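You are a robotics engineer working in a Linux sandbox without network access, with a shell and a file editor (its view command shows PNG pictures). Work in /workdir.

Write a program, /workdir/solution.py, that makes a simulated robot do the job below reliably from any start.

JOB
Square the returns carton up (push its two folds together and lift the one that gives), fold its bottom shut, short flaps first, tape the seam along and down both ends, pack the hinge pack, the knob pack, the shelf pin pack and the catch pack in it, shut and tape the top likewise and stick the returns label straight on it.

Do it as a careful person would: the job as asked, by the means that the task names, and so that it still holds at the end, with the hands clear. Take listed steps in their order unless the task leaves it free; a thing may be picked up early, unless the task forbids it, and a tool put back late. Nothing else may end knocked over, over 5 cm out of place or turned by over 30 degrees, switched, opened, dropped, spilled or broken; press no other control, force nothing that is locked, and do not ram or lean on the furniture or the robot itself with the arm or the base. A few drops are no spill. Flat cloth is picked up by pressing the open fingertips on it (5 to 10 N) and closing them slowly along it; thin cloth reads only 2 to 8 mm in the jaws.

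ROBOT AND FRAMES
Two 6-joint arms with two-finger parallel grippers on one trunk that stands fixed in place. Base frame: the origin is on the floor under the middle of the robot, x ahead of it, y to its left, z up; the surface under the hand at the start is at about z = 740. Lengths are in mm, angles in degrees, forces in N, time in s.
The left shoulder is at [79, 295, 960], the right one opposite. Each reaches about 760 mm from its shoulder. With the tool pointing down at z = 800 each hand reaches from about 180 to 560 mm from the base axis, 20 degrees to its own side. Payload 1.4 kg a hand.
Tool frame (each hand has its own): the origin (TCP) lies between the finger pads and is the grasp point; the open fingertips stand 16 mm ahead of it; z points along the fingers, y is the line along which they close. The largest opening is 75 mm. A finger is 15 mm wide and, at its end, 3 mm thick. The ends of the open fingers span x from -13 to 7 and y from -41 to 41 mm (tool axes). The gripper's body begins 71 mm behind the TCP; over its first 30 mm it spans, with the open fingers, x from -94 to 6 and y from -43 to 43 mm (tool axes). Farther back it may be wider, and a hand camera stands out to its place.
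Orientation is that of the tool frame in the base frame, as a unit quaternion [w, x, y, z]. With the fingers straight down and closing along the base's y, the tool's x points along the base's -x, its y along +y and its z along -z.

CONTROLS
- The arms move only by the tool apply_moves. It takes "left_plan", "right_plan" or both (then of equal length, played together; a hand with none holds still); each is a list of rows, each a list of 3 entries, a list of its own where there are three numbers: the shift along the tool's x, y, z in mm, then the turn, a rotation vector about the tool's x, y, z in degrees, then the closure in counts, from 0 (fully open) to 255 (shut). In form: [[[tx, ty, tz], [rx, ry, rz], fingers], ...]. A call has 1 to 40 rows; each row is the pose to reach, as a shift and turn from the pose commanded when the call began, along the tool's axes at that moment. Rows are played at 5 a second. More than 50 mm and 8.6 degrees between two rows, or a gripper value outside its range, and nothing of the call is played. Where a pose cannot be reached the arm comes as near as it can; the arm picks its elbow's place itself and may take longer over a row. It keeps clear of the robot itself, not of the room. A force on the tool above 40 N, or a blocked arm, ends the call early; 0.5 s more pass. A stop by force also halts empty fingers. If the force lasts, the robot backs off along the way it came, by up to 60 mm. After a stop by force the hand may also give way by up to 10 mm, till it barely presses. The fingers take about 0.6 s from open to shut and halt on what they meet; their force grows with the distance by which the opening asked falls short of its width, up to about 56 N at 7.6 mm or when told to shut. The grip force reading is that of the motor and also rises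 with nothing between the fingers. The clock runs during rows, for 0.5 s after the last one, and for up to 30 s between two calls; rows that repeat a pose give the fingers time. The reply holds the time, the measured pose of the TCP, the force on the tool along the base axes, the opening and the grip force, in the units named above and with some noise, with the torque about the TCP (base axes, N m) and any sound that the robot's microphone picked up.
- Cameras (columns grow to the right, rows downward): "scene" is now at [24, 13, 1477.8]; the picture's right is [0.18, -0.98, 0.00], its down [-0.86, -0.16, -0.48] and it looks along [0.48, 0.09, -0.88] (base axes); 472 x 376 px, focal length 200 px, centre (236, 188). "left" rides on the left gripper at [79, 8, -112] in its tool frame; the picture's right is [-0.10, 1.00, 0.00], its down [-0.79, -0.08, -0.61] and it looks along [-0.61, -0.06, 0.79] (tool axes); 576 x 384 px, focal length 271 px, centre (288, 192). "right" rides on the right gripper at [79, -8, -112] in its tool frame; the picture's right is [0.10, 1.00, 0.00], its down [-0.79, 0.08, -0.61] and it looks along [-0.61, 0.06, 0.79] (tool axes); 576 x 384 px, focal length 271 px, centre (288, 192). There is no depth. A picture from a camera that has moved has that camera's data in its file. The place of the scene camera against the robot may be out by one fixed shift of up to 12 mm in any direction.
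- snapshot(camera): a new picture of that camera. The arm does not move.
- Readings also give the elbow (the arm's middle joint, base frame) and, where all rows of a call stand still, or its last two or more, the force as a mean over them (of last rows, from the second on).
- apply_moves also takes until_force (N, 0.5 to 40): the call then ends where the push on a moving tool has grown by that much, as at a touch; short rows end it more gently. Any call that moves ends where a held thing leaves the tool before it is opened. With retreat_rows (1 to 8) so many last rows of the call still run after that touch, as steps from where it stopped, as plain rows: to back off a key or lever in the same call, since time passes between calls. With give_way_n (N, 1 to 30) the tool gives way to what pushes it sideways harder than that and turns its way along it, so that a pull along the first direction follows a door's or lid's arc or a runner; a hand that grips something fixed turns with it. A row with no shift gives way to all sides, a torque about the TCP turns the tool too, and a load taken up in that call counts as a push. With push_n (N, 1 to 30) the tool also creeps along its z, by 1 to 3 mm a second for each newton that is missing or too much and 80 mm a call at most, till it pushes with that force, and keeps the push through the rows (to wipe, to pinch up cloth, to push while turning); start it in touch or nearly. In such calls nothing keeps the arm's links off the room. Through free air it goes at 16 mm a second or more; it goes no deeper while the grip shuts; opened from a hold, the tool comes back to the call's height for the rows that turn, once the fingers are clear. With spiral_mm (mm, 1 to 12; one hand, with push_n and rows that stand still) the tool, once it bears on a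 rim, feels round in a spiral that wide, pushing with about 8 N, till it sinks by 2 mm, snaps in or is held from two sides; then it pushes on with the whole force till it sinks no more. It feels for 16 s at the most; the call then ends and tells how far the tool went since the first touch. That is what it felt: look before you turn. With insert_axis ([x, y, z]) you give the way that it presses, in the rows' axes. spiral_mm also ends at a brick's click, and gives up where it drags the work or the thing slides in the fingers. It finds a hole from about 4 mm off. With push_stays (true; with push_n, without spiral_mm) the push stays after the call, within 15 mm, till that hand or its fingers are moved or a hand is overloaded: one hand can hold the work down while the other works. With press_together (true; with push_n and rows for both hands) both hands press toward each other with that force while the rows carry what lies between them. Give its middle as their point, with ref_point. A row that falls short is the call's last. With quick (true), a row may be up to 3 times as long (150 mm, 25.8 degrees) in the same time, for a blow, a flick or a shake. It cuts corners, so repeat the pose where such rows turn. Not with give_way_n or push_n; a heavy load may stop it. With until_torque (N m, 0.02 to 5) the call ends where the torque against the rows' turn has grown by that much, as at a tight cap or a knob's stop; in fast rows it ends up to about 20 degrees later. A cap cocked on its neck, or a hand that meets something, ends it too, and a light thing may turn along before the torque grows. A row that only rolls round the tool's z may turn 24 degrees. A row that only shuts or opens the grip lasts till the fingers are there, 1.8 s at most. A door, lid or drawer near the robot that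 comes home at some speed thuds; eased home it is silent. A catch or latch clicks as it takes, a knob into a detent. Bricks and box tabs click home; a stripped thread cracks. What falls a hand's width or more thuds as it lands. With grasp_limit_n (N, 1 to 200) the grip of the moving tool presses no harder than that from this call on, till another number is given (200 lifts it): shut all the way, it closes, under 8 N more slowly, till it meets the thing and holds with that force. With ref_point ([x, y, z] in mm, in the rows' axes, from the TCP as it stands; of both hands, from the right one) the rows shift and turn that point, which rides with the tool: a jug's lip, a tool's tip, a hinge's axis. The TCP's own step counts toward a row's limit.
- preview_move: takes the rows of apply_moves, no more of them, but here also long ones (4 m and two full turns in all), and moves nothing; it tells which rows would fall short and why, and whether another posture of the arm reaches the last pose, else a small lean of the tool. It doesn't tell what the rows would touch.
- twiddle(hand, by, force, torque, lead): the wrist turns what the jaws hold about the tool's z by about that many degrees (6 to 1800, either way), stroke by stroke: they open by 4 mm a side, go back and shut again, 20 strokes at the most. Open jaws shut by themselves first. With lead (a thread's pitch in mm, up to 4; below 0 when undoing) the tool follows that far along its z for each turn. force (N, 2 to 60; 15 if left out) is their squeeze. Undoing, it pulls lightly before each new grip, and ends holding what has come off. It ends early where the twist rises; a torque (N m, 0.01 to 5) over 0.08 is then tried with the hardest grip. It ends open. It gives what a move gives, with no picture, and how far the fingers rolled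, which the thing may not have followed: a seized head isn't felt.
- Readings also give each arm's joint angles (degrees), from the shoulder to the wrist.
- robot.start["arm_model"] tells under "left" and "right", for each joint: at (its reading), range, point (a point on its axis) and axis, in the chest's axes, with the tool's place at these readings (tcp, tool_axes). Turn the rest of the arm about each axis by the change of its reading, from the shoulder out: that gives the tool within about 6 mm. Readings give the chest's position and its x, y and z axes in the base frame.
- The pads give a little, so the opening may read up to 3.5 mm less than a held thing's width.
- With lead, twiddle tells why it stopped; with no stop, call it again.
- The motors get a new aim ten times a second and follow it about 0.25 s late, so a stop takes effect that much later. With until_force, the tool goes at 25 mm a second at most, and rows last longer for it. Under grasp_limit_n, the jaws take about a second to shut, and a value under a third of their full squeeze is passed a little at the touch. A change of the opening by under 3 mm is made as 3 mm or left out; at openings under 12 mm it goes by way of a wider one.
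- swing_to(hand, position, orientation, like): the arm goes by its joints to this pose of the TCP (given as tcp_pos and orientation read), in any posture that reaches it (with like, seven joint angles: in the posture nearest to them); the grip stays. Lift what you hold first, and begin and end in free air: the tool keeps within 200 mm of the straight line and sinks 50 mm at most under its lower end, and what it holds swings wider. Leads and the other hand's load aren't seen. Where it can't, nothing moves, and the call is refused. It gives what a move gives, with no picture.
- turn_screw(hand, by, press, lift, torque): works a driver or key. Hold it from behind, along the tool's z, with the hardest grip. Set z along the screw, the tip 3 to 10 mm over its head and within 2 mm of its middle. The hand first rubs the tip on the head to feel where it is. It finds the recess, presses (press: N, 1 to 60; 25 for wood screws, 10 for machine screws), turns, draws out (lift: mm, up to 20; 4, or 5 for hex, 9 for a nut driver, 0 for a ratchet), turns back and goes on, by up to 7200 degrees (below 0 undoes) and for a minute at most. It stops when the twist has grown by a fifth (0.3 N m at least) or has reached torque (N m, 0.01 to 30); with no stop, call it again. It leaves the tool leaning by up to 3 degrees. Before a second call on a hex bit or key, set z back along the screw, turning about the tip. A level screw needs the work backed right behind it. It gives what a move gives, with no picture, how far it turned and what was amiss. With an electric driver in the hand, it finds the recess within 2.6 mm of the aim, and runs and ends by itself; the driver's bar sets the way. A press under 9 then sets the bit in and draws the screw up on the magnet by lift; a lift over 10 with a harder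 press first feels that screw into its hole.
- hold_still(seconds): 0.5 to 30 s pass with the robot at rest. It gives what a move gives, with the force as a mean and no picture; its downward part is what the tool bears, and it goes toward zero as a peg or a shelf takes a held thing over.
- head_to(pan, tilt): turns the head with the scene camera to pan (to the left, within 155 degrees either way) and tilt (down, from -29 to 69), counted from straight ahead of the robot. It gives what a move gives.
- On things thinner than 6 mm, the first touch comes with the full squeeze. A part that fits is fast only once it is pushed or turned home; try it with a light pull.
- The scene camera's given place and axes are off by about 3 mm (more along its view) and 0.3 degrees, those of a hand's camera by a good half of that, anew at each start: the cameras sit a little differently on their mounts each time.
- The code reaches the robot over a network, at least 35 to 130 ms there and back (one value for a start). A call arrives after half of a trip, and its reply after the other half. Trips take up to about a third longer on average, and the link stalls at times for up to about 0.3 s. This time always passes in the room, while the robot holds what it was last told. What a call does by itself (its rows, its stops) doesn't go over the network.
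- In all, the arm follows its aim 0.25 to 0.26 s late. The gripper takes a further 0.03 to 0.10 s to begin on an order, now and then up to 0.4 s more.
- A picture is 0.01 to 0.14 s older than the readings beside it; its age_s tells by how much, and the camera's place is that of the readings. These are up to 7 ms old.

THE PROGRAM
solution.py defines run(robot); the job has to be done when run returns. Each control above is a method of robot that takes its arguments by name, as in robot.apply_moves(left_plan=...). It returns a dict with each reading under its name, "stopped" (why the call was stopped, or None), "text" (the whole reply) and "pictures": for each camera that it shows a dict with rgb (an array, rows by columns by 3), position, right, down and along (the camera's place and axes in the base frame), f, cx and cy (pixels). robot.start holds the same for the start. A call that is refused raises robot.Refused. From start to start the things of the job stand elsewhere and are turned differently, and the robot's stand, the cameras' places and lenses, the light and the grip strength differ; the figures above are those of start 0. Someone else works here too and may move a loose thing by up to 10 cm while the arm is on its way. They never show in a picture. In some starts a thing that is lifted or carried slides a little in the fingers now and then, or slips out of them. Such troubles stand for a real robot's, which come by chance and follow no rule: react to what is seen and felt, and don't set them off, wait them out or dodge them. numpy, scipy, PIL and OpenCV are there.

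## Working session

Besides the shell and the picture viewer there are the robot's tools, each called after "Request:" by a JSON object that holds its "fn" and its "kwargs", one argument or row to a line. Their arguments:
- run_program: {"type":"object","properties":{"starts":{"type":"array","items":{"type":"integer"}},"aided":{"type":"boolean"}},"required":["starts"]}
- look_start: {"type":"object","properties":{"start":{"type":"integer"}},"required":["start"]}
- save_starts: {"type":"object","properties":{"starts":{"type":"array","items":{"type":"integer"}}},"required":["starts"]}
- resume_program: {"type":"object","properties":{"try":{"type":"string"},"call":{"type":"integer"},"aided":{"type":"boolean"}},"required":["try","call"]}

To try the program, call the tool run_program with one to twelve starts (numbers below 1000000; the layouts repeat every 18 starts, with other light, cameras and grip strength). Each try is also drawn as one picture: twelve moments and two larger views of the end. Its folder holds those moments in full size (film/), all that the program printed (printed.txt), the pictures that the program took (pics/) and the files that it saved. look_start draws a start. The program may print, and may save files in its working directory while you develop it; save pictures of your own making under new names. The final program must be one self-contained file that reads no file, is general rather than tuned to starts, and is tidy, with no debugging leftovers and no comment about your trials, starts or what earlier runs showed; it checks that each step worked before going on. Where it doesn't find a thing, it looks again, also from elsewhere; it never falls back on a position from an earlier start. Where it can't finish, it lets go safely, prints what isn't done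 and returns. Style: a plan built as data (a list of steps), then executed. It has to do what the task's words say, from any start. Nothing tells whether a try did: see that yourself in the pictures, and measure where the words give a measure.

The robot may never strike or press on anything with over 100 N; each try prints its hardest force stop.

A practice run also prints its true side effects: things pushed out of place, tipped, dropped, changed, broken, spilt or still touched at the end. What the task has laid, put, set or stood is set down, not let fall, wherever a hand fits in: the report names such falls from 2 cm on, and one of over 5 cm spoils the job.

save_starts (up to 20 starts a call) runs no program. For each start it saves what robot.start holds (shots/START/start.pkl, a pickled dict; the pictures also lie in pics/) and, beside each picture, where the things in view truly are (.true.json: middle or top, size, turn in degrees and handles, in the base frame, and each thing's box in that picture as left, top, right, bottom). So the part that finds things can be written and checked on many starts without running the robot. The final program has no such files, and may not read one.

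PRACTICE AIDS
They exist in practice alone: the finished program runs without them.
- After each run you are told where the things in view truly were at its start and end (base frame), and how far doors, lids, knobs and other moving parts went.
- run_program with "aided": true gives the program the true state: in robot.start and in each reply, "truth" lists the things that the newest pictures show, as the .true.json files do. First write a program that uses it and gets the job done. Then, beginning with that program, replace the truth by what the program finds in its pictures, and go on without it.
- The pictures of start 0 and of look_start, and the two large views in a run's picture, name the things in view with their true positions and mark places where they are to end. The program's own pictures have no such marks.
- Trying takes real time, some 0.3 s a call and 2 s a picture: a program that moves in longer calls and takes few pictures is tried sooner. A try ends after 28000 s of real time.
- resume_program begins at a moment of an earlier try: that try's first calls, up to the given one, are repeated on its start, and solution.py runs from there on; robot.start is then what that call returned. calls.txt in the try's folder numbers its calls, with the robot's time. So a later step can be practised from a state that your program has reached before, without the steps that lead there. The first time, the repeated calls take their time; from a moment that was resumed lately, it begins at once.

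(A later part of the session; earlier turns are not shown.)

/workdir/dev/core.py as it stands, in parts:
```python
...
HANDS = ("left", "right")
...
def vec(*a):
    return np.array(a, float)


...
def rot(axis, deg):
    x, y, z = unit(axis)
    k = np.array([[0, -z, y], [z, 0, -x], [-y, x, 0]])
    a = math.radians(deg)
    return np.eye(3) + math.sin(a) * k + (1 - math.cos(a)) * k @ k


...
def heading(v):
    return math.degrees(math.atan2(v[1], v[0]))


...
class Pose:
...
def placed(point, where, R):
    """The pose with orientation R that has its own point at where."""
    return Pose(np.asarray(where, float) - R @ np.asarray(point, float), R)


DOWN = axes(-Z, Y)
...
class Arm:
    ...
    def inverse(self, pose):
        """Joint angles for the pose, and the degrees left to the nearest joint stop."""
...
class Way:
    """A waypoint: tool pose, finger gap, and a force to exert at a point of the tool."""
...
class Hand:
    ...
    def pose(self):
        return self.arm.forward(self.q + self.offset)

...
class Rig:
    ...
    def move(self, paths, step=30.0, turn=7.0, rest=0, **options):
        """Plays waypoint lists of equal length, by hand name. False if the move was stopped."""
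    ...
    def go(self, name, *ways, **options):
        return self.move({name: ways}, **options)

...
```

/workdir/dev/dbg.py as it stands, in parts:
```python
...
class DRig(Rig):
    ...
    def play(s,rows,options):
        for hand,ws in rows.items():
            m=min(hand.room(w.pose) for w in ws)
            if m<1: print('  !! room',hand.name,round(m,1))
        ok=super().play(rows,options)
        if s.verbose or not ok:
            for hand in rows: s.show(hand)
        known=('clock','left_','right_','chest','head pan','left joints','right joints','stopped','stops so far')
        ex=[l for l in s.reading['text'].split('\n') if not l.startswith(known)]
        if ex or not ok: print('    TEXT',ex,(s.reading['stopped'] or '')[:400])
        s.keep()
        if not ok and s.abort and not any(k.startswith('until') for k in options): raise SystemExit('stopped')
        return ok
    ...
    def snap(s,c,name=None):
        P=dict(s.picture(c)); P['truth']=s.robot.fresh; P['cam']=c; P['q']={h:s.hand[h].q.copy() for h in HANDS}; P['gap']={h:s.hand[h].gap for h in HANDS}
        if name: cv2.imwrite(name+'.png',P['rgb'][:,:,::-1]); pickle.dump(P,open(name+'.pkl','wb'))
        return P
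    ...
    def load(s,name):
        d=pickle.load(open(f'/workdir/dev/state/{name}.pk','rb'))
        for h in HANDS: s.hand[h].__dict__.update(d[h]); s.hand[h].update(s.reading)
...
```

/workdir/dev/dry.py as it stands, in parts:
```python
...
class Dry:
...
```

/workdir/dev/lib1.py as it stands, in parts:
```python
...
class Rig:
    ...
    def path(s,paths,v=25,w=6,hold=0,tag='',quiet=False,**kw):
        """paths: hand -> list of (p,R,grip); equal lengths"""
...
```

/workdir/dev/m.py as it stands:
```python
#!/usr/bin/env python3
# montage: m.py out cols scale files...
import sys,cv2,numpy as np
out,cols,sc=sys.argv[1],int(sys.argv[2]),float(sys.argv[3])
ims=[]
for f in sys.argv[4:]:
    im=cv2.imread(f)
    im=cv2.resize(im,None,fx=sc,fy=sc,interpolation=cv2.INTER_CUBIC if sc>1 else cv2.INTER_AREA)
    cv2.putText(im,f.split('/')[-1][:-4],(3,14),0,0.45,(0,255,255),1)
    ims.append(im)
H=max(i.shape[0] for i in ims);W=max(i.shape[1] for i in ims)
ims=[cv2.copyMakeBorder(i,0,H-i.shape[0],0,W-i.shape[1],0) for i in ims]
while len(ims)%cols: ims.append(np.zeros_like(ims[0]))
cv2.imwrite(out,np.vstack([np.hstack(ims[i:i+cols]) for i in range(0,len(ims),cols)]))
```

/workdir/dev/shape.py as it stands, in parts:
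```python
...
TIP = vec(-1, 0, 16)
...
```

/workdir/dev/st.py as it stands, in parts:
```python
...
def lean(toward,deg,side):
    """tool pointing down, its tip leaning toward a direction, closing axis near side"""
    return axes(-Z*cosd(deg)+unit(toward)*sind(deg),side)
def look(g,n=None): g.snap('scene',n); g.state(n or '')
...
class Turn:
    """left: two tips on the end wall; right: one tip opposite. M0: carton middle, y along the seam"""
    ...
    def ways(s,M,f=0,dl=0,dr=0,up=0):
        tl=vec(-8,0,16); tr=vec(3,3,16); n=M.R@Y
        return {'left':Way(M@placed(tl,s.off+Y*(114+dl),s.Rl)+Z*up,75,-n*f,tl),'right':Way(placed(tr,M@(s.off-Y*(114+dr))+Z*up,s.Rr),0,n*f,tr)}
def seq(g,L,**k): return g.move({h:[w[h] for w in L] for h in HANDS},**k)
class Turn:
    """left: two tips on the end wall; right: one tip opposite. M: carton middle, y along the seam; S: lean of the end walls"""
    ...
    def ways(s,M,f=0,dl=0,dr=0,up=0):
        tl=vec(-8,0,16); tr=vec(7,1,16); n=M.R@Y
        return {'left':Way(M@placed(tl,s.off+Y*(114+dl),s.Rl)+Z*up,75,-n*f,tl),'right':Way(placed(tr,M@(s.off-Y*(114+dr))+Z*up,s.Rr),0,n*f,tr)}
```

```bash
cd /workdir; cat dev/dry.py; cat > solution.py <<'E'
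import sys; sys.path.insert(0,'/workdir/dev')
from st import *
def run(robot):
    g=DRig(robot,5); g.verbose=False
    pl=vec(393,-20,749); Rl=lean(-Y,30,Y); pr=vec(393,-280,752)
    g.move({'left':[Way(placed(TIP,pl+Z*80,Rl),0),Way(placed(TIP,pl,Rl),0),Way(placed(TIP,pl,Rl),0,-Z*25,TIP)],'right':[Way(Pose(pr+Z*120,DOWN))]*3},rest=2)
    def test(name,R,gap,tip,f=10,up=0):
        W=lambda d,f,z=0:Way(placed(tip,pr+Y*d+Z*(z+up),R),gap,-Z*f,tip)
        g.go('right',W(0,0,25),rest=3); g.go('right',W(0,0),W(0,f),step=6,rest=2); F0=g.right.force.copy()
        o=[]
        for d in (30,-30):
            g.go('right',W(d,f),step=6,rest=2); o.append((g.right.force.copy(),(g.right.pose()@tip-pr)[1]))
        g.go('right',W(0,f),W(0,0),W(0,0,25),step=10)
        print(name,gap,'N',F0[2].round(1),o[0][0][2].round(1),o[1][0][2].round(1),'Fy',((o[1][0][1]-o[0][0][1])/2).round(1),'travel',round((o[0][1]-o[1][1])/2,1))
    test('air',DOWN,0,TIP,0,15)
    for gap in (0,75):
        test('perp',DOWN,gap,TIP)
        for a in (15,30):
            test(f'heel{a}',rot(Y,a)@DOWN,gap,vec(-8,0,16))
            test(f'nose{a}',rot(Y,-a)@DOWN,gap,vec(7,0,16))
        test('side20',rot(X,20)@DOWN,gap,vec(0,-gap/2-3,16))
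    look(g)
    robot.head_to(pan=150,tilt=-20)
E
DRY=1 python3 dev/dry.py 2>&1 | tail -30
```

```text
# dry robot: perfect tracking, for offline reach checks
import sys; sys.path.insert(0,'/workdir/dev')
from core import *
import pickle
class Dry:
    class Refused(Exception): pass
    def __init__(s,n=5,q=None):
        s.start=pickle.load(open(f'/workdir/shots/{n}/start.pkl','rb')); s.r=dict(s.start); s.r['text']=''; s.r['stopped']=None
        s.cmd={h:Arm(h).forward(np.delete(np.array(s.r[h+'_joint angles']),2)) for h in HANDS}
    def apply_moves(s,**kw):
        for h in HANDS:
            if h+'_plan' in kw:
                p,r,c=kw[h+'_plan'][-1]; s.cmd[h]=s.cmd[h]@Pose(p,from_rotvec(r))
                s.r[h+'_joint angles']=list(np.insert(Arm(h).inverse(s.cmd[h])[0],2,0)); s.r[h+'_finger_gap']=round(75*(1-c/255),1)
        return dict(s.r)
    def hold_still(s,**kw): return dict(s.r)
    def snapshot(s,camera): return dict(s.r)
```

```bash
cd /workdir; cat > dr <<'E'
#!/usr/bin/env python3
# dry run of solution.py: perfect tracking; prints reach warnings
import os,sys,glob,json,pickle,tempfile
os.environ['DRY']='1'; sys.path[:0]=['/workdir/dev','/workdir']
from dry import *
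import dbg,solution
r=Dry(int(sys.argv[1]) if len(sys.argv)>1 else 5)
r.head_to=lambda **k:dict(r.r)
old=dbg.DRig.resume
def resume(s,run,call):
    s.mem=pickle.load(open(glob.glob(f'/workdir/runs/{run:03d}_*/states.pk')[0],'rb')); d,T=pickle.loads(s.mem[max(k for k in s.mem if k<=call)])
    for h in HANDS: r.r[h+'_joint angles']=list(np.insert(d[h]['q'],2,0)); r.cmd[h]=d[h]['sent']
    s.reading=dict(r.r); return old(s,run,call)
dbg.DRig.resume=resume; dbg.DRig.keep=lambda s:None
sn=dbg.DRig.snap; dbg.DRig.snap=lambda s,c,name=None:sn(s,c)
os.chdir(tempfile.mkdtemp()); solution.run(r)
E
chmod +x dr; ./dr | tail -30
```

```text
    TEXT [''] 
    TEXT [''] 
    TEXT [''] 
    TEXT [''] 
heel15 75 N 0.6 0.6 0.6 Fy 0.0 travel 29.9
    TEXT [''] 
    TEXT [''] 
    TEXT [''] 
    TEXT [''] 
    TEXT [''] 
nose15 75 N 0.6 0.6 0.6 Fy 0.0 travel 29.3
    TEXT [''] 
    TEXT [''] 
    TEXT [''] 
    TEXT [''] 
    TEXT [''] 
heel30 75 N 0.6 0.6 0.6 Fy 0.0 travel 30.1
    TEXT [''] 
    TEXT [''] 
    TEXT [''] 
    TEXT [''] 
    TEXT [''] 
nose30 75 N 0.6 0.6 0.6 Fy 0.0 travel 28.9
    TEXT [''] 
    TEXT [''] 
    TEXT [''] 
    TEXT [''] 
    TEXT [''] 
side20 75 N 0.6 0.6 0.6 Fy 0.0 travel 29.7
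   ##  
```

```bash
cd /workdir; sed -i "s/if not l.startswith(known)\]/if l and not l.startswith(known)]/" dev/dbg.py; ./dr | grep -B1 -A1 '!!' | head -30; sed -i 's/pr=vec(393,-280,752)/pr=vec(393,-280,752)/' solution.py
```

```text
(no output)
```

Request:
{"fn": "run_program", "kwargs": {
  "starts": [5],
  "aided": true
}}

```text
start 5: the program ran to its end; ended at 174 s after 68 calls; force stops 0; side effects: returns left is still touched; picture: runs/034_start5/film.png
truly, at the start (base frame, mm): returns carton middle [393.0, -97.0, 742.0], turned -90.0 degrees; hinge pack middle [292.0, 218.0, 760.0], turned 31.0 degrees; returns carton inside top [346.0, -97.0, 823.0], turned -90.0 degrees; knob pack middle [344.0, 339.0, 759.0], turned 170.0 degrees; shelf pin pack middle [500.0, 291.0, 755.0], turned 85.0 degrees; catch pack middle [422.0, 123.0, 757.0], turned 173.0 degrees; returns label middle [558.0, 144.0, 815.0], turned -94.0 degrees; returns carton left bottom flap middle [304.0, -67.0, 748.0], turned to 0.0 degrees (shut 90.0, open 0.0); returns carton front bottom flap middle [300.0, -97.0, 742.0], turned to 0.0 degrees (shut 90.0, open 0.0); returns carton left wall middle [394.0, -67.0, 748.0], turned to 2.0 degrees (shut 90.0, open 0.0); returns carton back bottom flap middle [299.0, -257.0, 751.0], turned to 0.0 degrees (shut 90.0, open 0.0); returns carton back wall middle [393.0, -257.0, 751.0], turned to 178.0 degrees (shut 90.0, open 0.0); returns carton left top flap middle [483.0, -67.0, 748.0], turned to 0.0 degrees (shut 90.0, open 0.0); returns carton front top flap middle [487.0, -97.0, 742.0], turned to 0.0 degrees (shut 90.0, open 0.0); returns carton back top flap middle [487.0, -257.0, 751.0], turned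 to 0.0 degrees (shut 90.0, open 0.0); label feeder middle [583.0, 142.0, 777.0], turned -94.0 degrees
truly, at the end (base frame, mm): returns carton middle [394.0, -101.0, 742.0], turned -90.0 degrees; hinge pack middle [292.0, 218.0, 760.0], turned 31.0 degrees; returns carton inside top [347.0, -101.0, 823.0], turned -90.0 degrees; knob pack middle [344.0, 339.0, 759.0], turned 170.0 degrees; shelf pin pack middle [500.0, 291.0, 755.0], turned 85.0 degrees; catch pack middle [422.0, 123.0, 757.0], turned 173.0 degrees; returns label middle [558.0, 144.0, 815.0], turned -94.0 degrees; returns carton back wall middle [394.0, -260.0, 751.0], turned to 178.0 degrees (shut 90.0, open 0.0); returns carton left wall middle [394.0, -70.0, 748.0], turned to 2.1 degrees (shut 90.0, open 0.0); returns carton left bottom flap middle [304.0, -70.0, 748.0], turned to 0.0 degrees (shut 90.0, open 0.0); returns carton back bottom flap middle [300.0, -260.0, 751.0], turned to 0.0 degrees (shut 90.0, open 0.0); returns carton back top flap middle [488.0, -261.0, 751.0], turned to 0.0 degrees (shut 90.0, open 0.0); returns carton left top flap middle [484.0, -71.0, 748.0], turned to 0.0 degrees (shut 90.0, open 0.0); returns carton front bottom flap middle [300.0, -101.0, 742.0], turned to 0.0 degrees (shut 90.0, open 0.0); returns carton front top flap middle [488.0, -101.0, 742.0], turned to 0.0 degrees (shut 90.0, open 0.0); label feeder middle [583.0, 142.0, 777.0], turned -94.0 degrees
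truly, parts that move: returns carton left bottom flap turns from 90 (shut) to 0 (open) degrees: 0 at the start, 0 to 0 on the way, 0 at the end; returns carton front bottom flap turns from 90 (shut) to 0 (open) degrees: 0 at the start, 0 to 0 on the way, 0 at the end; returns carton left wall turns from 90 (shut) to 0 (open) degrees: 2 at the start, 2 to 2.1 on the way, 2.1 at the end; returns carton back bottom flap turns from 90 (shut) to 0 (open) degrees: 0 at the start, 0 to 0 on the way, 0 at the end; returns carton back wall turns from 90 (shut) to 0 (open) degrees: 178 at the start, 178 to 178 on the way, 178 at the end; returns carton left top flap turns from 90 (shut) to 0 (open) degrees: 0 at the start, 0 to 0 on the way, 0 at the end; returns carton front top flap turns from 90 (shut) to 0 (open) degrees: 0 at the start, 0 to 0 on the way, 0 at the end; returns carton back top flap turns from 90 (shut) to 0 (open) degrees: 0 at the start, 0 to 0 on the way, 0 at the end
```

```bash
cd /workdir; ./lg
```

```text
/workdir/runs/034_start5
air 0 N 1.2 0.2 0.4 Fy 0.6 travel 28.8
perp 0 N 3.4 3.2 3.9 Fy 2.6 travel 20.0
heel15 0 N 7.4 4.0 6.7 Fy 3.4 travel 17.9
nose15 0 N 7.0 5.6 5.8 Fy 4.0 travel 15.4
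heel30 0 N 10.8 6.6 7.4 Fy 4.4 travel 14.3
nose30 0 N 13.1 6.5 6.1 Fy 4.7 travel 15.1
side20 0 N 7.0 20.0 3.5 Fy 6.2 travel 15.4
perp 75 N 6.4 14.3 10.9 Fy 8.6 travel 7.9
heel15 75 N 7.5 8.7 10.3 Fy 5.5 travel 14.8
nose15 75 N 8.6 20.1 17.9 Fy 10.6 travel 5.3
heel30 75 N 9.4 8.2 7.5 Fy 4.6 travel 17.1
nose30 75 N 5.3 27.3 26.0 Fy 11.4 travel 5.2
side20 75 N 5.7 9.2 3.4 Fy 4.3 travel 16.1
   ##  bw=178 lw=2 carton:[394, -101, 742] y-90 t0 red tape gun:[398, -488, 769] y-16 t0
```

```bash
cd /workdir; cat > solution.py <<'E'
import sys; sys.path.insert(0,'/workdir/dev')
from st import *
def run(robot):
    g=DRig(robot,5); g.verbose=False
    pr=vec(393,-200,751); Rr=lean(Y,30,Y)
    g.move({'right':[Way(placed(TIP,pr+Z*80,Rr),0),Way(placed(TIP,pr,Rr),0),Way(placed(TIP,pr,Rr),0,-Z*25,TIP)],'left':[Way(Pose((330,30,880),DOWN))]*3},rest=2)
    def test(name,pl,R,gap,tip,f=10,up=0):
        R=rot(Z,-40)@R; D=rot(Z,-40)@Y
        W=lambda d,f,z=0:Way(placed(tip,pl+D*d+Z*(z+up),R),gap,-Z*f,tip)
        g.go('left',W(0,0,25),rest=3); g.go('left',W(0,0),W(0,f),step=6,rest=2); F0=g.left.force.copy()
        o=[]
        for d in (20,-20):
            g.go('left',W(d,f),step=6,rest=2); o.append((g.left.force.copy(),(g.left.pose()@tip-pl)@D))
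        g.go('left',W(0,f),W(0,0),W(0,0,25),step=10)
        print(name,gap,'N',F0[2].round(1),o[0][0][2].round(1),o[1][0][2].round(1),'Ft',((o[1][0]-o[0][0])@D/2).round(1),'travel',round((o[0][1]-o[1][1])/2,1))
    for nm,p in (('wall',vec(375,-25,749)),('flap',vec(305,-40,749)),('table',vec(330,70,740))):
        if nm=='wall': test('air',p,rot(Y,-20)@DOWN,0,TIP,0,15)
        test(nm+' nose20',p,rot(Y,-20)@DOWN,0,vec(7,0,16))
        if nm!='wall':
            test(nm+' perp',p,DOWN,0,TIP)
            test(nm+' heel15',p,rot(Y,15)@DOWN,0,vec(-8,0,16))
    look(g)
    robot.head_to(pan=150,tilt=-20)
E
./dr | grep -A1 '!!' | head -30
```

```text
(no output)
```

Request:
{"fn": "run_program", "kwargs": {
  "starts": [5],
  "aided": true
}}

```text
start 5: the program ran to its end; ended at 98 s after 43 calls; force stops 0; side effects: returns back is still touched; picture: runs/035_start5/film.png
truly, at the start (base frame, mm): returns carton middle [393.0, -97.0, 742.0], turned -90.0 degrees; hinge pack middle [292.0, 218.0, 760.0], turned 31.0 degrees; returns carton inside top [346.0, -97.0, 823.0], turned -90.0 degrees; knob pack middle [344.0, 339.0, 759.0], turned 170.0 degrees; shelf pin pack middle [500.0, 291.0, 755.0], turned 85.0 degrees; catch pack middle [422.0, 123.0, 757.0], turned 173.0 degrees; returns label middle [558.0, 144.0, 815.0], turned -94.0 degrees; returns carton left bottom flap middle [304.0, -67.0, 748.0], turned to 0.0 degrees (shut 90.0, open 0.0); returns carton front bottom flap middle [300.0, -97.0, 742.0], turned to 0.0 degrees (shut 90.0, open 0.0); returns carton left wall middle [394.0, -67.0, 748.0], turned to 2.0 degrees (shut 90.0, open 0.0); returns carton back bottom flap middle [299.0, -257.0, 751.0], turned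 to 0.0 degrees (shut 90.0, open 0.0); returns carton back wall middle [393.0, -257.0, 751.0], turned to 178.0 degrees (shut 90.0, open 0.0); returns carton left top flap middle [483.0, -67.0, 748.0], turned to 0.0 degrees (shut 90.0, open 0.0); returns carton front top flap middle [487.0, -97.0, 742.0], turned to 0.0 degrees (shut 90.0, open 0.0); returns carton back top flap middle [487.0, -257.0, 751.0], turned to 0.0 degrees (shut 90.0, open 0.0); label feeder middle [583.0, 142.0, 777.0], turned -94.0 degrees
truly, at the end (base frame, mm): returns carton middle [393.0, -96.0, 742.0], turned -90.0 degrees; hinge pack middle [292.0, 218.0, 760.0], turned 31.0 degrees; returns carton inside top [346.0, -96.0, 823.0], turned -90.0 degrees; knob pack middle [344.0, 339.0, 759.0], turned 170.0 degrees; shelf pin pack middle [500.0, 291.0, 755.0], turned 85.0 degrees; catch pack middle [422.0, 123.0, 757.0], turned 173.0 degrees; returns label middle [558.0, 144.0, 815.0], turned -94.0 degrees; returns carton back wall middle [393.0, -256.0, 751.0], turned to 178.0 degrees (shut 90.0, open 0.0); returns carton back bottom flap middle [299.0, -256.0, 751.0], turned to 0.0 degrees (shut 90.0, open 0.0); returns carton back top flap middle [487.0, -256.0, 751.0], turned to 0.0 degrees (shut 90.0, open 0.0); returns carton front bottom flap middle [299.0, -96.0, 742.0], turned to 0.0 degrees (shut 90.0, open 0.0); returns carton left wall middle [393.0, -66.0, 748.0], turned to 2.0 degrees (shut 90.0, open 0.0); returns carton left bottom flap middle [303.0, -66.0, 748.0], turned to 0.3 degrees (shut 90.0, open 0.0); returns carton front top flap middle [487.0, -96.0, 742.0], turned to 0.0 degrees (shut 90.0, open 0.0); returns carton left top flap middle [483.0, -66.0, 748.0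], turned to 0.0 degrees (shut 90.0, open 0.0); label feeder middle [583.0, 142.0, 777.0], turned -94.0 degrees
truly, parts that move: returns carton left bottom flap turns from 90 (shut) to 0 (open) degrees: 0 at the start, 0 to 0.4 on the way, 0.3 at the end; returns carton front bottom flap turns from 90 (shut) to 0 (open) degrees: 0 at the start, 0 to 0 on the way, 0 at the end; returns carton left wall turns from 90 (shut) to 0 (open) degrees: 2 at the start, 2 to 2 on the way, 2 at the end; returns carton back bottom flap turns from 90 (shut) to 0 (open) degrees: 0 at the start, 0 to 0 on the way, 0 at the end; returns carton back wall turns from 90 (shut) to 0 (open) degrees: 178 at the start, 178 to 178 on the way, 178 at the end; returns carton left top flap turns from 90 (shut) to 0 (open) degrees: 0 at the start, 0 to 0 on the way, 0 at the end; returns carton front top flap turns from 90 (shut) to 0 (open) degrees: 0 at the start, 0 to 0 on the way, 0 at the end; returns carton back top flap turns from 90 (shut) to 0 (open) degrees: 0 at the start, 0 to 0 on the way, 0 at the end
```

```bash
cd /workdir; ./lg; python3 dev/m.py v/a.png 2 1.2 runs/032_start5/L18_75_52_34.png runs/032_start5/L18_68_52_34.png runs/031_start5/R1.png runs/030_start5/lift.png
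```

```text
/workdir/runs/035_start5
air 0 N 2.2 1.2 0.3 Ft 1.1 travel 20.3
wall nose20 0 N 8.7 8.9 8.7 Ft 5.5 travel 4.1
flap nose20 0 N 9.8 6.0 9.4 Ft 5.5 travel 3.6
flap perp 0 N 9.9 10.2 8.3 Ft 5.7 travel 3.6
flap heel15 0 N 11.2 10.9 7.6 Ft 5.1 travel 3.8
table nose20 0 N 10.8 5.9 9.5 Ft 5.1 travel 3.1
table perp 0 N 7.4 8.0 8.1 Ft 4.9 travel 3.5
table heel15 0 N 8.9 10.2 8.0 Ft 5.7 travel 3.6
   ##  bw=178 lw=2 carton:[393, -96, 742] y-90 t0
```

View /workdir/v/a.png

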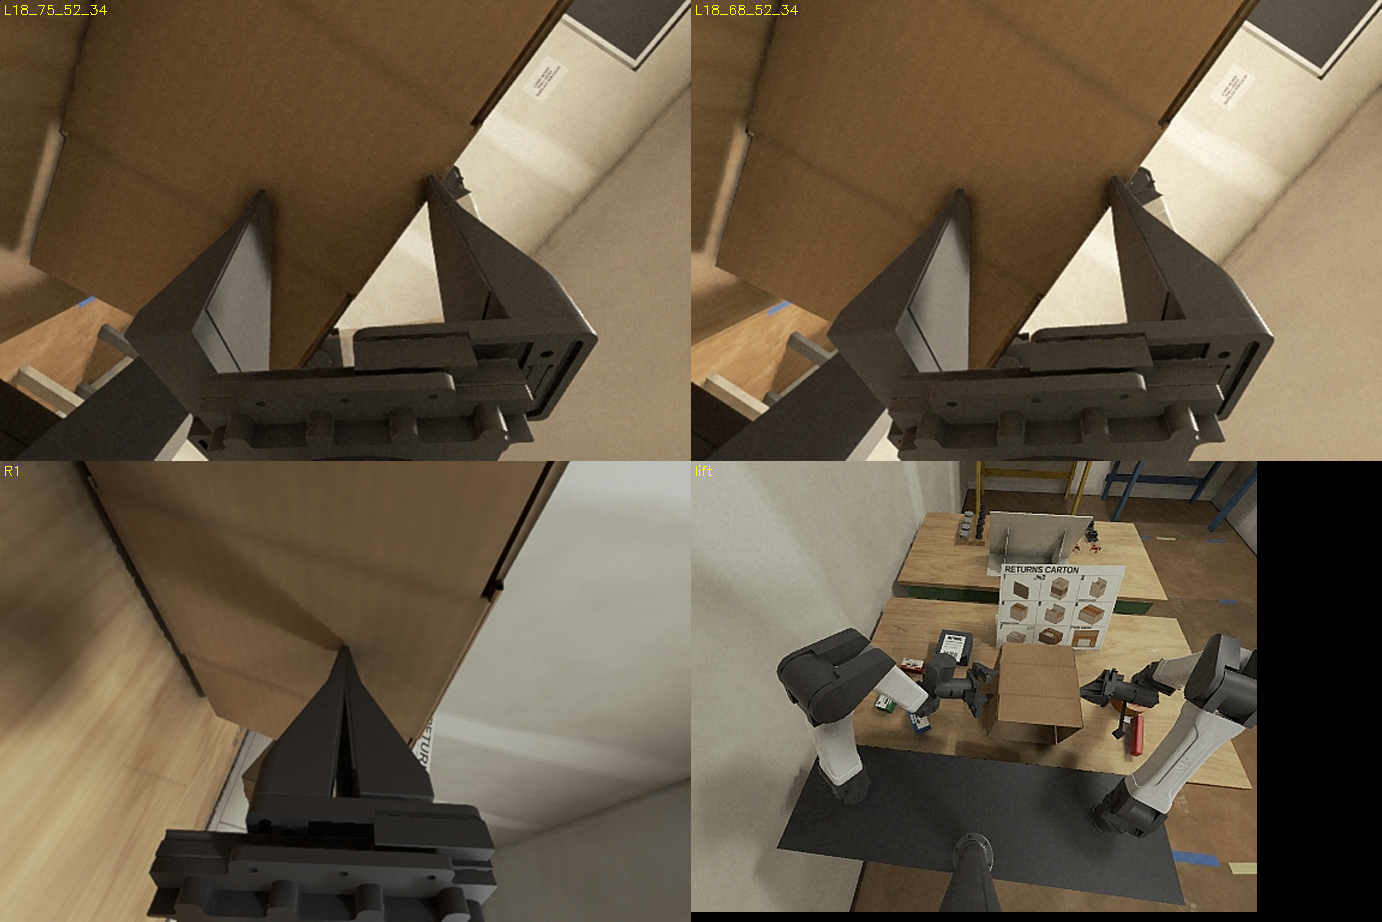

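```bash
cd /workdir/dev; cat > srch4.py <<'E'
import os; os.environ['DRY']='1'
from st import *
A=Arm('right'); ROLLER=vec(141,-50.5,0)
def gunpose(M,s,z,lam): return M@placed(ROLLER,vec(s,0,z),rot(Y,-lam)@np.column_stack([-Z,X,-Y]))
PATH=[(140,-55,0),(126,12,0),(0,12,20),(-126,12,55),(-140,-55,58),(-150,-55,35)]
def margin(G,x,y,yaw,top):
    M=Pose((x,y,top),rot(Z,yaw)); m=[]
    for a,b in zip(PATH,PATH[1:]):
        for t in (0,.5,1):
            m.append(A.inverse(gunpose(M,*(vec(*a)*(1-t)+vec(*b)*t))@G)[1])
    return min(m)
if __name__=='__main__':
  for nm,G in [(f'type1 {t}',Pose((-68,-18.5,-2),rot(Y,-t)@DOWN)) for t in (0,25,45)]+[(f'type2 {t}',Pose((-90,-18.5,-2),rot(Y,-t)@rot(Z,180)@DOWN)) for t in (-20,0,25)]:
    print(nm)
    for x,y in ((350,-120),(400,-120),(350,-40),(400,-40),(400,-200)):
        print('  ',x,y,' '.join('%d:%3.0f/%3.0f'%(yaw,max(-99,margin(G,x,y,yaw,928)),max(-99,margin(G,x,y,yaw,850))) for yaw in range(-105,61,15)))
E
python3 srch4.py
```

```text
type1 0
   350 -120 -105:-62/-99 -90:-62/-62 -75:-62/-62 -60:-62/-62 -45:-62/-62 -30:-62/-62 -15:-62/-99 0:-62/-99 15:-93/-85 30:-99/-99 45:-99/-99 60:-99/-99
   400 -120 -105:-62/-62 -90:-62/-62 -75:-62/-62 -60:-62/-62 -45:-62/-62 -30:-62/-62 -15:-62/-99 0:-62/-99 15:-99/-99 30:-99/-99 45:-99/-99 60:-99/-99
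   350 -40 -105:-62/-62 -90:-62/-62 -75:-62/-62 -60:-62/-62 -45:-62/-62 -30:-62/-62 -15:-62/-62 0:-62/-99 15:-62/-99 30:-99/-99 45:-99/-99 60:-99/-99
   400 -40 -105:-62/-62 -90:-62/-62 -75:-62/-62 -60:-62/-62 -45:-62/-62 -30:-62/-62 -15:-62/-62 0:-62/-81 15:-99/-99 30:-99/-99 45:-99/-99 60:-99/-99
   400 -200 -105:-62/-62 -90:-62/-62 -75:-62/-62 -60:-62/-62 -45:-62/-62 -30:-62/-99 -15:-62/-99 0:-99/-99 15:-99/-99 30:-99/-99 45:-99/-99 60:-99/-99
type1 25
   350 -120 -105:-99/-99 -90:-77/-60 -75:-60/-60 -60:-60/-60 -45:-58/-58 -30:-48/-48 -15:-37/-37 0:-54/-54 15:-99/-44 30:-99/-99 45:-99/-99 60:-99/-99
   400 -120 -105:-99/-99 -90:-66/-61 -75:-62/-62 -60:-59/-59 -45:-48/-48 -30:-38/-38 -15:-25/-25 0:-82/-69 15:-99/-99 30:-99/-99 45:-99/-99 60:-99/-99
   350 -40 -105:-99/-99 -90:-99/-99 -75:-61/-61 -60:-60/-60 -45:-58/-58 -30:-46/-46 -15:-36/-36 0:-24/-24 15:-94/-64 30:-99/-99 45:-99/-99 60:-99/-99
   400 -40 -105:-99/-99 -90:-99/-99 -75:-62/-62 -60:-62/-62 -45:-49/-49 -30:-39/-39 -15:-30/-30 0:-57/-19 15:-99/-99 30:-99/-99 45:-99/-99 60:-99/-99
   400 -200 -105:-82/-60 -90:-60/-60 -75:-61/-61 -60:-55/-55 -45:-45/-45 -30:-34/-34 -15:-42/-43 0:-99/-63 15:-99/-99 30:-99/-99 45:-99/-99 60:-99/-99
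type1 45
   350 -120 -105:-99/-99 -90:-99/-99 -75:-82/-56 -60:-59/-59 -45:-55/-55 -30:-50/-50 -15:-61/-61 0:-68/-40 15:-99/-63 30:-99/-99 45:-99/-99 60:-99/-99
   400 -120 -105:-99/-99 -90:-99/-99 -75:-83/-61 -60:-58/-58 -45:-55/-55 -30:-61/-61 -15:-58/-58 0:-99/-63 15:-99/-99 30:-99/-99 45:-99/-99 60:-99/-99
   350 -40 -105:-99/-99 -90:-99/-99 -75:-99/-99 -60:-77/-61 -45:-56/-56 -30:-53/-53 -15:-62/-62 0:-67/-54 15:-99/-74 30:-99/-99 45:-99/-99 60:-99/-99
   400 -40 -105:-99/-99 -90:-99/-99 -75:-99/-99 -60:-61/-57 -45:-61/-61 -30:-62/-62 -15:-48/-43 0:-99/-63 15:-99/-99 30:-99/-99 45:-99/-99 60:-99/-99
   400 -200 -105:-99/-99 -90:-89/-57 -75:-60/-60 -60:-58/-58 -45:-53/-53 -30:-56/-56 -15:-84/-51 0:-99/-82 15:-99/-99 30:-99/-99 45:-99/-99 60:-99/-99
type2 -20
   350 -120 -105: -1/-35 -90:  5/-10 -75:  6/-20 -60:  6/-23 -45: -3/-25 -30:-12/-42 -15:-24/-99 0:-99/-99 15:-99/-99 30:-99/-99 45:-99/-99 60:-99/-99
   400 -120 -105:  6/-26 -90: 11/-17 -75: 12/-17 -60:  7/-17 -45:  1/-21 -30: -6/-44 -15:-16/-99 0:-99/-99 15:-99/-99 30:-99/-99 45:-99/-99 60:-99/-99
   350 -40 -105:-66/-70 -90:  7/-25 -75: 12/-17 -60: 12/-16 -45:  7/-16 -30:  1/-22 -15: -6/-45 0:-16/-99 15:-99/-99 30:-99/-99 45:-99/-99 60:-99/-99
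   400 -40 -105:-92/-96 -90: 12/-20 -75: 17/-14 -60: 12/-12 -45:  9/-10 -30:  3/-22 -15:  0/-47 0:-21/-99 15:-99/-99 30:-99/-99 45:-99/-99 60:-99/-99
   400 -200 -105:  6/-14 -90:  8/-19 -75:  7/-21 -60: -2/-22 -45:-10/-41 -30:-21/-99 -15:-99/-99 0:-99/-99 15:-99/-99 30:-99/-99 45:-99/-99 60:-99/-99
type2 0
   350 -120 -105:-24/ -7 -90: 11/  7 -75: 18/ 12 -60: 24/ 21 -45: 29/ 10 -30: 19/ -1 -15:  4/-13 0: -6/-46 15:-99/-99 30:-99/-99 45:-99/-99 60:-99/-99
   400 -120 -105:-56/-45 -90: 16/ 12 -75: 23/ 20 -60: 31/ 21 -45: 30/  9 -30: 16/ -3 -15:  1/-20 0:-23/-68 15:-99/-99 30:-99/-99 45:-99/-99 60:-99/-99
   350 -40 -105:-99/-99 -90:-56/-44 -75: 17/ 13 -60: 24/ 22 -45: 32/ 21 -30: 30/  9 -15: 15/ -4 0:  1/-23 15:-26/-69 30:-99/-99 45:-99/-99 60:-99/-99
   400 -40 -105:-99/-99 -90:-75/-64 -75: 22/ 21 -60: 30/ 30 -45: 36/ 20 -30: 30/  7 -15: 12/ -6 0:  0/-37 15:-99/-99 30:-99/-99 45:-99/-99 60:-99/-99
   400 -200 -105: 12/  8 -90: 19/ 14 -75: 26/ 22 -60: 31/ 10 -45: 19/ -1 -30:  3/-14 -15: -9/-57 0:-99/-99 15:-99/-99 30:-99/-99 45:-99/-99 60:-99/-99
type2 25
   350 -120 -105:-99/-99 -90:-99/-99 -75:-99/-58 -60: 12/ 12 -45: 14/ 14 -30: 16/ 16 -15:-20/ 16 0:-99/-21 15:-99/-99 30:-99/-99 45:-99/-99 60:-99/-99
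   400 -120 -105:-99/-99 -90:-99/-99 -75:-73/-26 -60: 15/ 15 -45: 19/ 19 -30: 10/ 23 -15:-77/ 10 0:-99/-89 15:-99/-99 30:-99/-99 45:-99/-99 60:-99/-99
   350 -40 -105:-99/-99 -90:-99/-99 -75:-99/-99 -60:-64/-16 -45: 16/ 16 -30: 20/ 20 -15:  3/ 24 0:-88/  1 15:-99/-99 30:-99/-99 45:-99/-99 60:-99/-99
   400 -40 -105:-99/-99 -90:-99/-99 -75:-99/-99 -60:-35/ 15 -45: 20/ 20 -30: 16/ 26 -15:-63/ 17 0:-99/-75 15:-99/-99 30:-99/-99 45:-99/-99 60:-99/-99
   400 -200 -105:-99/-99 -90:-99/-57 -75: 12/ 12 -60: 15/ 15 -45: 18/ 18 -30:-32/ 18 -15:-99/-36 0:-99/-99 15:-99/-99 30:-99/-99 45:-99/-99 60:-99/-99
```

```bash
cd /workdir; cat > solution.py <<'E'
import sys; sys.path.insert(0,'/workdir/dev')
from st import *
def run(robot):
    g=DRig(robot,5).resume(30,12); g.verbose=False
    def walls():
        g.snap('scene'); t=g.robot.truth; return [vec(*t[f'returns carton {s} wall']['centre']) for s in HANDS]+[t['returns carton left wall']['now']]
    def tell(n=''):
        a,b,lw=walls(); print('  ##',n,a,b,lw,'F',g.left.force,g.right.force,'p',g.left.pose().p.round(),g.right.pose().p.round())
    for nm,gam,phi,F in (('heel',18,-52,4),('heel',18,-52,10),('heel',18,-90,6),('heel',18,-20,6)):
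        a,b,lw=walls(); sg=90-lw
        M=Pose((a+b)/2,rot(Z,heading(a-b)-90)); T=Turn(M,phi,(0,20),gam,S=rot(X,sg))
        def W(M,f=0,d=-2):
            w=T.ways(M,f,d,d); w['left'].gap=0; return w
        seq(g,[W(M,0,12)],rest=3); seq(g,[W(M),W(M,F)],step=6,rest=2); tell(f'{nm} {gam} {phi} {F}')
        g.go('left',W(M+X*15,F)['left'],step=5,rest=2); tell('   left +x')
        g.go('right',W(M+X*15,F)['right'],step=5,rest=2); tell('   right +x')
        seq(g,[W(M,F)],step=5,rest=2); tell('   back')
        seq(g,[W(M),W(M,0,12)],step=6,rest=1)
    robot.head_to(pan=150,tilt=-20)
E
./dr | grep -A1 '!!' | head -30
```

```text
  !! room left -6.7
  !! room left -6.3
  ## heel 18 -90 6 [393. -24. 823.] [ 388. -248.  823.] 81.9 F [-0.5  0.1 -0.6] [-1.4  0.5  0.6] p [386. -15. 834.] [ 388. -264.  848.]
  !! room left -4.4
  ##    left +x [393. -24. 823.] [ 388. -248.  823.] 81.9 F [-0.5  0.1 -0.6] [-1.4  0.5  0.6] p [403. -17. 846.] [ 388. -264.  848.]
--
  !! room left -5.5
  ##    back [393. -24. 823.] [ 388. -248.  823.] 81.9 F [-0.5  0.1 -0.6] [-1.4  0.5  0.6] p [386. -15. 834.] [ 388. -264.  848.]
  !! room left -6.7
  !! room left -0.4
  ## heel 18 -20 6 [393. -24. 823.] [ 388. -248.  823.] 81.9 F [-0.5  0.1 -0.6] [-1.4  0.5  0.6] p [391. -17. 850.] [ 388. -264.  848.]
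```

Request:
{"fn": "resume_program", "kwargs": {
  "try": "030_start5",
  "call": 12,
  "aided": true
}}

```text
start 5: the program ran to its end; ended at 95 s after 45 calls; force stops 0; side effects: none; picture: runs/036_start5/film.png
truly, at the start (base frame, mm): returns carton middle [393.0, -97.0, 742.0], turned -90.0 degrees; hinge pack middle [292.0, 218.0, 760.0], turned 31.0 degrees; returns carton inside top [346.0, -97.0, 823.0], turned -90.0 degrees; knob pack middle [344.0, 339.0, 759.0], turned 170.0 degrees; shelf pin pack middle [500.0, 291.0, 755.0], turned 85.0 degrees; catch pack middle [422.0, 123.0, 757.0], turned 173.0 degrees; returns label middle [558.0, 144.0, 815.0], turned -94.0 degrees; returns carton left bottom flap middle [304.0, -67.0, 748.0], turned to 0.0 degrees (shut 90.0, open 0.0); returns carton front bottom flap middle [300.0, -97.0, 742.0], turned to 0.0 degrees (shut 90.0, open 0.0); returns carton left wall middle [394.0, -67.0, 748.0], turned to 2.0 degrees (shut 90.0, open 0.0); returns carton back bottom flap middle [299.0, -257.0, 751.0], turned to 0.0 degrees (shut 90.0, open 0.0); returns carton back wall middle [393.0, -257.0, 751.0], turned to 178.0 degrees (shut 90.0, open 0.0); returns carton left top flap middle [483.0, -67.0, 748.0], turned to 0.0 degrees (shut 90.0, open 0.0); returns carton front top flap middle [487.0, -97.0, 742.0], turned to 0.0 degrees (shut 90.0, open 0.0); returns carton back top flap middle [487.0, -257.0, 751.0], turned to 0.0 degrees (shut 90.0, open 0.0); label feeder middle [583.0, 142.0, 777.0], turned -94.0 degrees
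truly, at the end (base frame, mm): hinge pack middle [292.0, 218.0, 760.0], turned 31.0 degrees; returns carton inside top [353.0, -60.0, 823.0], turned -89.0 degrees; shelf pin pack middle [500.0, 291.0, 755.0], turned 85.0 degrees; catch pack middle [422.0, 123.0, 757.0], turned 173.0 degrees; returns label middle [558.0, 144.0, 815.0], turned -94.0 degrees; returns carton left wall middle [399.0, 13.0, 814.0], turned to 60.5 degrees (shut 90.0, open 0.0); returns carton right wall middle [404.0, -210.0, 812.0], turned to 60.5 degrees (shut 90.0, open 0.0); returns carton left bottom flap middle [309.0, 11.0, 814.0], turned to -0.0 degrees (shut 90.0, open 0.0); returns carton right bottom flap middle [314.0, -212.0, 812.0], turned to -0.0 degrees (shut 90.0, open 0.0); returns carton left top flap middle [488.0, 14.0, 814.0], turned to 1.3 degrees (shut 90.0, open 0.0); returns carton right top flap middle [494.0, -208.0, 812.0], turned to -0.0 degrees (shut 90.0, open 0.0); returns carton back wall middle [402.0, -138.0, 885.0], turned to 119.5 degrees (shut 90.0, open 0.0); returns carton back bottom flap middle [308.0, -140.0, 885.0], turned to 0.0 degrees (shut 90.0, open 0.0); returns carton back top flap middle [496.0, -136.0, 885.0], turned to 0.0 degrees (shut 90.0, open 0.0); label feeder middle [583.0, 142.0, 777.0], turned -94.0 degrees; carton leaflet middle [745.0, -219.0, 873.0], turned -85.0 degrees
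truly, parts that move: returns carton left bottom flap turns from 90 (shut) to 0 (open) degrees: 0 at the start, 0 to 0 on the way, -0 at the end; returns carton front bottom flap turns from 90 (shut) to 0 (open) degrees: 0 at the start, 0 to 0.3 on the way, 0.3 at the end; returns carton left wall turns from 90 (shut) to 0 (open) degrees: 2 at the start, 2 to 82.4 on the way, 60.5 at the end; returns carton back bottom flap turns from 90 (shut) to 0 (open) degrees: 0 at the start, 0 to 0 on the way, 0 at the end; returns carton back wall turns from 90 (shut) to 0 (open) degrees: 178 at the start, 97.6 to 178 on the way, 119.5 at the end; returns carton left top flap turns from 90 (shut) to 0 (open) degrees: 0 at the start, 0 to 1.3 on the way, 1.3 at the end; returns carton front top flap turns from 90 (shut) to 0 (open) degrees: 0 at the start, 0 to 0 on the way, 0 at the end; returns carton back top flap turns from 90 (shut) to 0 (open) degrees: 0 at the start, 0 to 0 on the way, 0 at the end
```

```bash
cd /workdir; ./lg
```

```text
/workdir/runs/036_start5
  ## heel 18 -52 4 [394. -18. 823.] [ 391. -242.  823.] 82.4 F [-2.   6.5  1.1] [ 0.3 -7.3 -0.5] p [396. -10. 844.] [ 388. -268.  842.]
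  ##    left +x [395. -18. 823.] [ 391. -241.  823.] 82.4 F [-2.9  4.6  2.6] [ 1.4 -5.6 -1.5] p [413.  -9. 848.] [ 388. -267.  842.]
  ##    right +x [402. -17. 823.] [ 407. -241.  824.] 80.9 F [-1.4  5.1  2.2] [-2.4 -1.6  1.2] p [412. -10. 848.] [ 404. -268.  842.]
  ##    back [401. -18. 823.] [ 394. -242.  823.] 80.7 F [ 2.9  4.2 -2.4] [ 1.4 -4.  -2. ] p [394.  -9. 841.] [ 391. -268.  842.]
  ## heel 18 -52 10 [403. -13. 823.] [ 398. -237.  823.] 79.8 F [-0.2 11.5  2.9] [-0.9 -8.3 -0.1] p [405.  -7. 847.] [ 395. -262.  842.]
  ##    left +x [410.  -3. 815.] [ 393. -226.  826.] 57.5 F [-2.7  4.2  2.2] [-0.1 -2.9 -0.6] p [414. -12. 853.] [ 390. -258.  842.]
  ##    right +x [406.  -3. 814.] [ 404. -226.  831.] 54.8 F [-1.   2.5  1.6] [-2.1 -0.7  0.9] p [412. -14. 855.] [ 405. -257.  843.]
  ##    back [390.  -2. 812.] [ 390. -225.  830.] 52.3 F [ 1.3  0.3 -1.8] [ 0.7 -2.8 -2.9] p [396. -15. 853.] [ 391. -256.  842.]
  !! room left -1.8
  !! room left -1.3
  ## heel 18 -90 6 [396.   7. 816.] [ 400. -216.  815.] 62.5 F [-1.3  6.2 -0.4] [-0.9 -3.2  0.5] p [395.   7. 840.] [ 399. -249.  832.]
  !! room left -1.4
  ##    left +x [413.   6. 816.] [ 397. -217.  815.] 63.4 F [-1.4  5.6  0.7] [ 1.  -5.7 -1.8] p [411.   7. 841.] [ 395. -248.  832.]
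  ##    right +x [413.   7. 816.] [ 413. -216.  815.] 63.2 F [-2.9  5.7  0.8] [-1.9 -3.5  1.2] p [412.   6. 842.] [ 412. -248.  832.]
  !! room left -1.0
  ##    back [397.   7. 814.] [ 399. -216.  816.] 58.3 F [ 1.6  4.2 -2.3] [ 1.1 -4.8 -3.9] p [396.   5. 840.] [ 398. -247.  829.]
  !! room left -1.8
  ## heel 18 -20 6 [396.  12. 816.] [ 402. -211.  814.] 63.0 F [-2.9  8.   1.2] [ 0.7 -8.  -1.7] p [396.  12. 841.] [ 399. -243.  830.]
  ##    left +x [413.  12. 815.] [ 403. -211.  814.] 61.7 F [-4.5  5.9  1.4] [ 1.7 -5.9 -2.3] p [412.  12. 840.] [ 399. -243.  830.]
  ##    right +x [413.  13. 815.] [ 419. -210.  817.] 60.8 F [-3.2  5.8  1.3] [-1.4 -2.3  0.4] p [413.  13. 841.] [ 416. -242.  832.]
  ##    back [398.  12. 814.] [ 402. -211.  820.] 57.4 F [ 3.9  0.5 -0.8] [ 1.7 -4.2 -2.7] p [398.  11. 840.] [ 400. -242.  831.]
```

```bash
cd /workdir; cat > solution.py <<'E'
import sys; sys.path.insert(0,'/workdir/dev')
from st import *
def run(robot):
    g=DRig(robot,5).resume(30,12); g.verbose=False
    def walls():
        g.snap('scene'); t=g.robot.truth; return [vec(*t[f'returns carton {s} wall']['centre']) for s in HANDS]+[t['returns carton left wall']['now']]
    F=3
    for i,(gam,phi,oz) in enumerate(((18,-20,0),(18,-80,0),(18,-52,0),(18,-52,20),(30,-52,0),(5,-52,0),(30,-20,0),(40,-20,0),(18,-35,0),(18,-20,0))):
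        a,b,lw=walls(); sg=90-lw
        M=Pose((a+b)/2,rot(Z,heading(a-b)-90)); T=Turn(M,phi,(0,oz),gam,S=rot(X,sg))
        def W(M,f=0,d=-1):
            w=T.ways(M,f,d,d); w['left'].gap=0; return w
        seq(g,[W(M,0,12)],rest=3); seq(g,[W(M),W(M,F)],step=6,rest=2); a0,b,lw=walls(); p0=g.left.pose().p; f0=g.left.force[1]
        s=1 if a0[0]<397 else -1
        g.go('left',W(M+X*12*s,F)['left'],step=5,rest=2); a1,b,lw=walls(); g.snap('left',f'L{i}')
        print(gam,phi,oz,'t',g.reading['clock'],'hand',round((g.left.pose().p-p0)[0]),'wall',(a1-a0)[0],'lw',lw,'F',f0,g.left.force[1],'q',g.left.q.round())
        M=Pose((a1+b)/2,rot(Z,heading(a1-b)-90))
        seq(g,[W(M),W(M,0,12)],step=6,rest=1)
    robot.head_to(pan=150,tilt=-20)
E
./dr | grep -A1 '!!' | head -30
```

```text
  !! room left -1.9
  !! room left -1.6
  !! room left -0.1
18 -80 0 t 0.0 hand 12 wall 0.0 lw 81.9 F 0.1 0.1 q [ 31.  49. 142. -84.  48. -91.]
  !! room left -1.9
18 -52 0 t 0.0 hand 12 wall 0.0 lw 81.9 F 0.1 0.1 q [ 31.  36. 139. -57.  46. -72.]
```

Request:
{"fn": "resume_program", "kwargs": {
  "try": "030_start5",
  "call": 12,
  "aided": true
}}

```text
start 5: the program ran to its end; ended at 131 s after 81 calls; force stops 0; side effects: returns right is still touched; picture: runs/037_start5/film.png
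truly, at the start (base frame, mm): returns carton middle [393.0, -97.0, 742.0], turned -90.0 degrees; hinge pack middle [292.0, 218.0, 760.0], turned 31.0 degrees; returns carton inside top [346.0, -97.0, 823.0], turned -90.0 degrees; knob pack middle [344.0, 339.0, 759.0], turned 170.0 degrees; shelf pin pack middle [500.0, 291.0, 755.0], turned 85.0 degrees; catch pack middle [422.0, 123.0, 757.0], turned 173.0 degrees; returns label middle [558.0, 144.0, 815.0], turned -94.0 degrees; returns carton left bottom flap middle [304.0, -67.0, 748.0], turned to 0.0 degrees (shut 90.0, open 0.0); returns carton front bottom flap middle [300.0, -97.0, 742.0], turned to 0.0 degrees (shut 90.0, open 0.0); returns carton left wall middle [394.0, -67.0, 748.0], turned to 2.0 degrees (shut 90.0, open 0.0); returns carton back bottom flap middle [299.0, -257.0, 751.0], turned to 0.0 degrees (shut 90.0, open 0.0); returns carton back wall middle [393.0, -257.0, 751.0], turned to 178.0 degrees (shut 90.0, open 0.0); returns carton left top flap middle [483.0, -67.0, 748.0], turned to 0.0 degrees (shut 90.0, open 0.0); returns carton front top flap middle [487.0, -97.0, 742.0], turned to 0.0 degrees (shut 90.0, open 0.0); returns carton back top flap middle [487.0, -257.0, 751.0], turned to 0.0 degrees (shut 90.0, open 0.0); label feeder middle [583.0, 142.0, 777.0], turned -94.0 degrees
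truly, at the end (base frame, mm): returns carton middle [415.0, -32.0, 742.0], turned -87.0 degrees; catch pack middle [422.0, 123.0, 757.0], turned 173.0 degrees; returns label middle [558.0, 144.0, 815.0], turned -94.0 degrees; returns carton right wall middle [422.0, -155.0, 823.0], turned to 81.9 degrees (shut 90.0, open 0.0); returns carton left wall middle [409.0, 68.0, 823.0], turned to 81.9 degrees (shut 90.0, open 0.0); returns carton right bottom flap middle [332.0, -160.0, 822.0], turned to -0.0 degrees (shut 90.0, open 0.0); returns carton left bottom flap middle [319.0, 63.0, 823.0], turned to -0.0 degrees (shut 90.0, open 0.0); returns carton right top flap middle [511.0, -150.0, 822.0], turned to -0.0 degrees (shut 90.0, open 0.0); returns carton left top flap middle [499.0, 72.0, 823.0], turned to 2.4 degrees (shut 90.0, open 0.0); returns carton back wall middle [416.0, -54.0, 904.0], turned to 98.1 degrees (shut 90.0, open 0.0); returns carton back bottom flap middle [322.0, -60.0, 904.0], turned to 0.0 degrees (shut 90.0, open 0.0); returns carton back top flap middle [510.0, -49.0, 904.0], turned to 0.0 degrees (shut 90.0, open 0.0); returns carton front bottom flap middle [321.0, -38.0, 742.0], turned to 0.3 degrees (shut 90.0, open 0.0); label feeder middle [583.0, 142.0, 777.0], turned -94.0 degrees; carton leaflet middle [745.0, -219.0, 873.0], turned -85.0 degrees
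truly, parts that move: returns carton left bottom flap turns from 90 (shut) to 0 (open) degrees: 0 at the start, 0 to 0 on the way, -0 at the end; returns carton front bottom flap turns from 90 (shut) to 0 (open) degrees: 0 at the start, 0 to 0.3 on the way, 0.3 at the end; returns carton left wall turns from 90 (shut) to 0 (open) degrees: 2 at the start, 2 to 85.1 on the way, 81.9 at the end; returns carton back bottom flap turns from 90 (shut) to 0 (open) degrees: 0 at the start, 0 to 0 on the way, 0 at the end; returns carton back wall turns from 90 (shut) to 0 (open) degrees: 178 at the start, 94.9 to 178 on the way, 98.1 at the end; returns carton left top flap turns from 90 (shut) to 0 (open) degrees: 0 at the start, 0 to 2.4 on the way, 2.4 at the end; returns carton front top flap turns from 90 (shut) to 0 (open) degrees: 0 at the start, 0 to 0 on the way, 0 at the end; returns carton back top flap turns from 90 (shut) to 0 (open) degrees: 0 at the start, 0 to 0 on the way, 0 at the end
```

```bash
cd /workdir; ./lg
```

```text
/workdir/runs/037_start5
    TEXT ['the right forearm leant on something, up to 6 N'] 
    TEXT ['the right forearm leant on something, up to 8 N'] 
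18 -20 0 t 48.5 hand 12 wall 0.0 lw 81.8 F 2.8 2.5 q [ 28.  31. 127. -27.  41. -52.]
  !! room left -2.4
  !! room left -2.1
  !! room left -0.6
18 -80 0 t 58.1 hand 13 wall 13.0 lw 81.9 F 4.3 1.8 q [ 30.  49. 143. -84.  48. -91.]
18 -52 0 t 66.6 hand -14 wall 0.0 lw 81.5 F 3.8 2.7 q [ 27.  34. 141. -52.  41. -77.]
18 -52 20 t 74.6 hand -11 wall 0.0 lw 81.6 F 3.6 4.2 q [ 26.  30. 142. -49.  42. -77.]
30 -52 0 t 82.9 hand -13 wall 0.0 lw 81.9 F 2.3 3.1 q [ 30.  28. 147. -51.  57. -76.]
5 -52 0 t 91.6 hand -12 wall -11.0 lw 81.7 F 3.1 3.5 q [ 17.  41. 138. -55.  22. -81.]
30 -20 0 t 100.4 hand -15 wall 0.0 lw 82.7 F 3.8 1.7 q [ 25.  21. 134. -12.  49. -60.]
40 -20 0 t 108.6 hand -16 wall 0.0 lw 82.0 F 2.1 1.7 q [ 28.  18. 131.  -2.  60. -60.]
18 -35 0 t 117.3 hand -10 wall -1.0 lw 82.0 F 2.3 0.9 q [ 18.  26. 145. -40.  37. -69.]
18 -20 0 t 125.7 hand -12 wall 0.0 lw 85.1 F 4.4 3.6 q [ 15.  25. 138. -21.  33. -64.]
```

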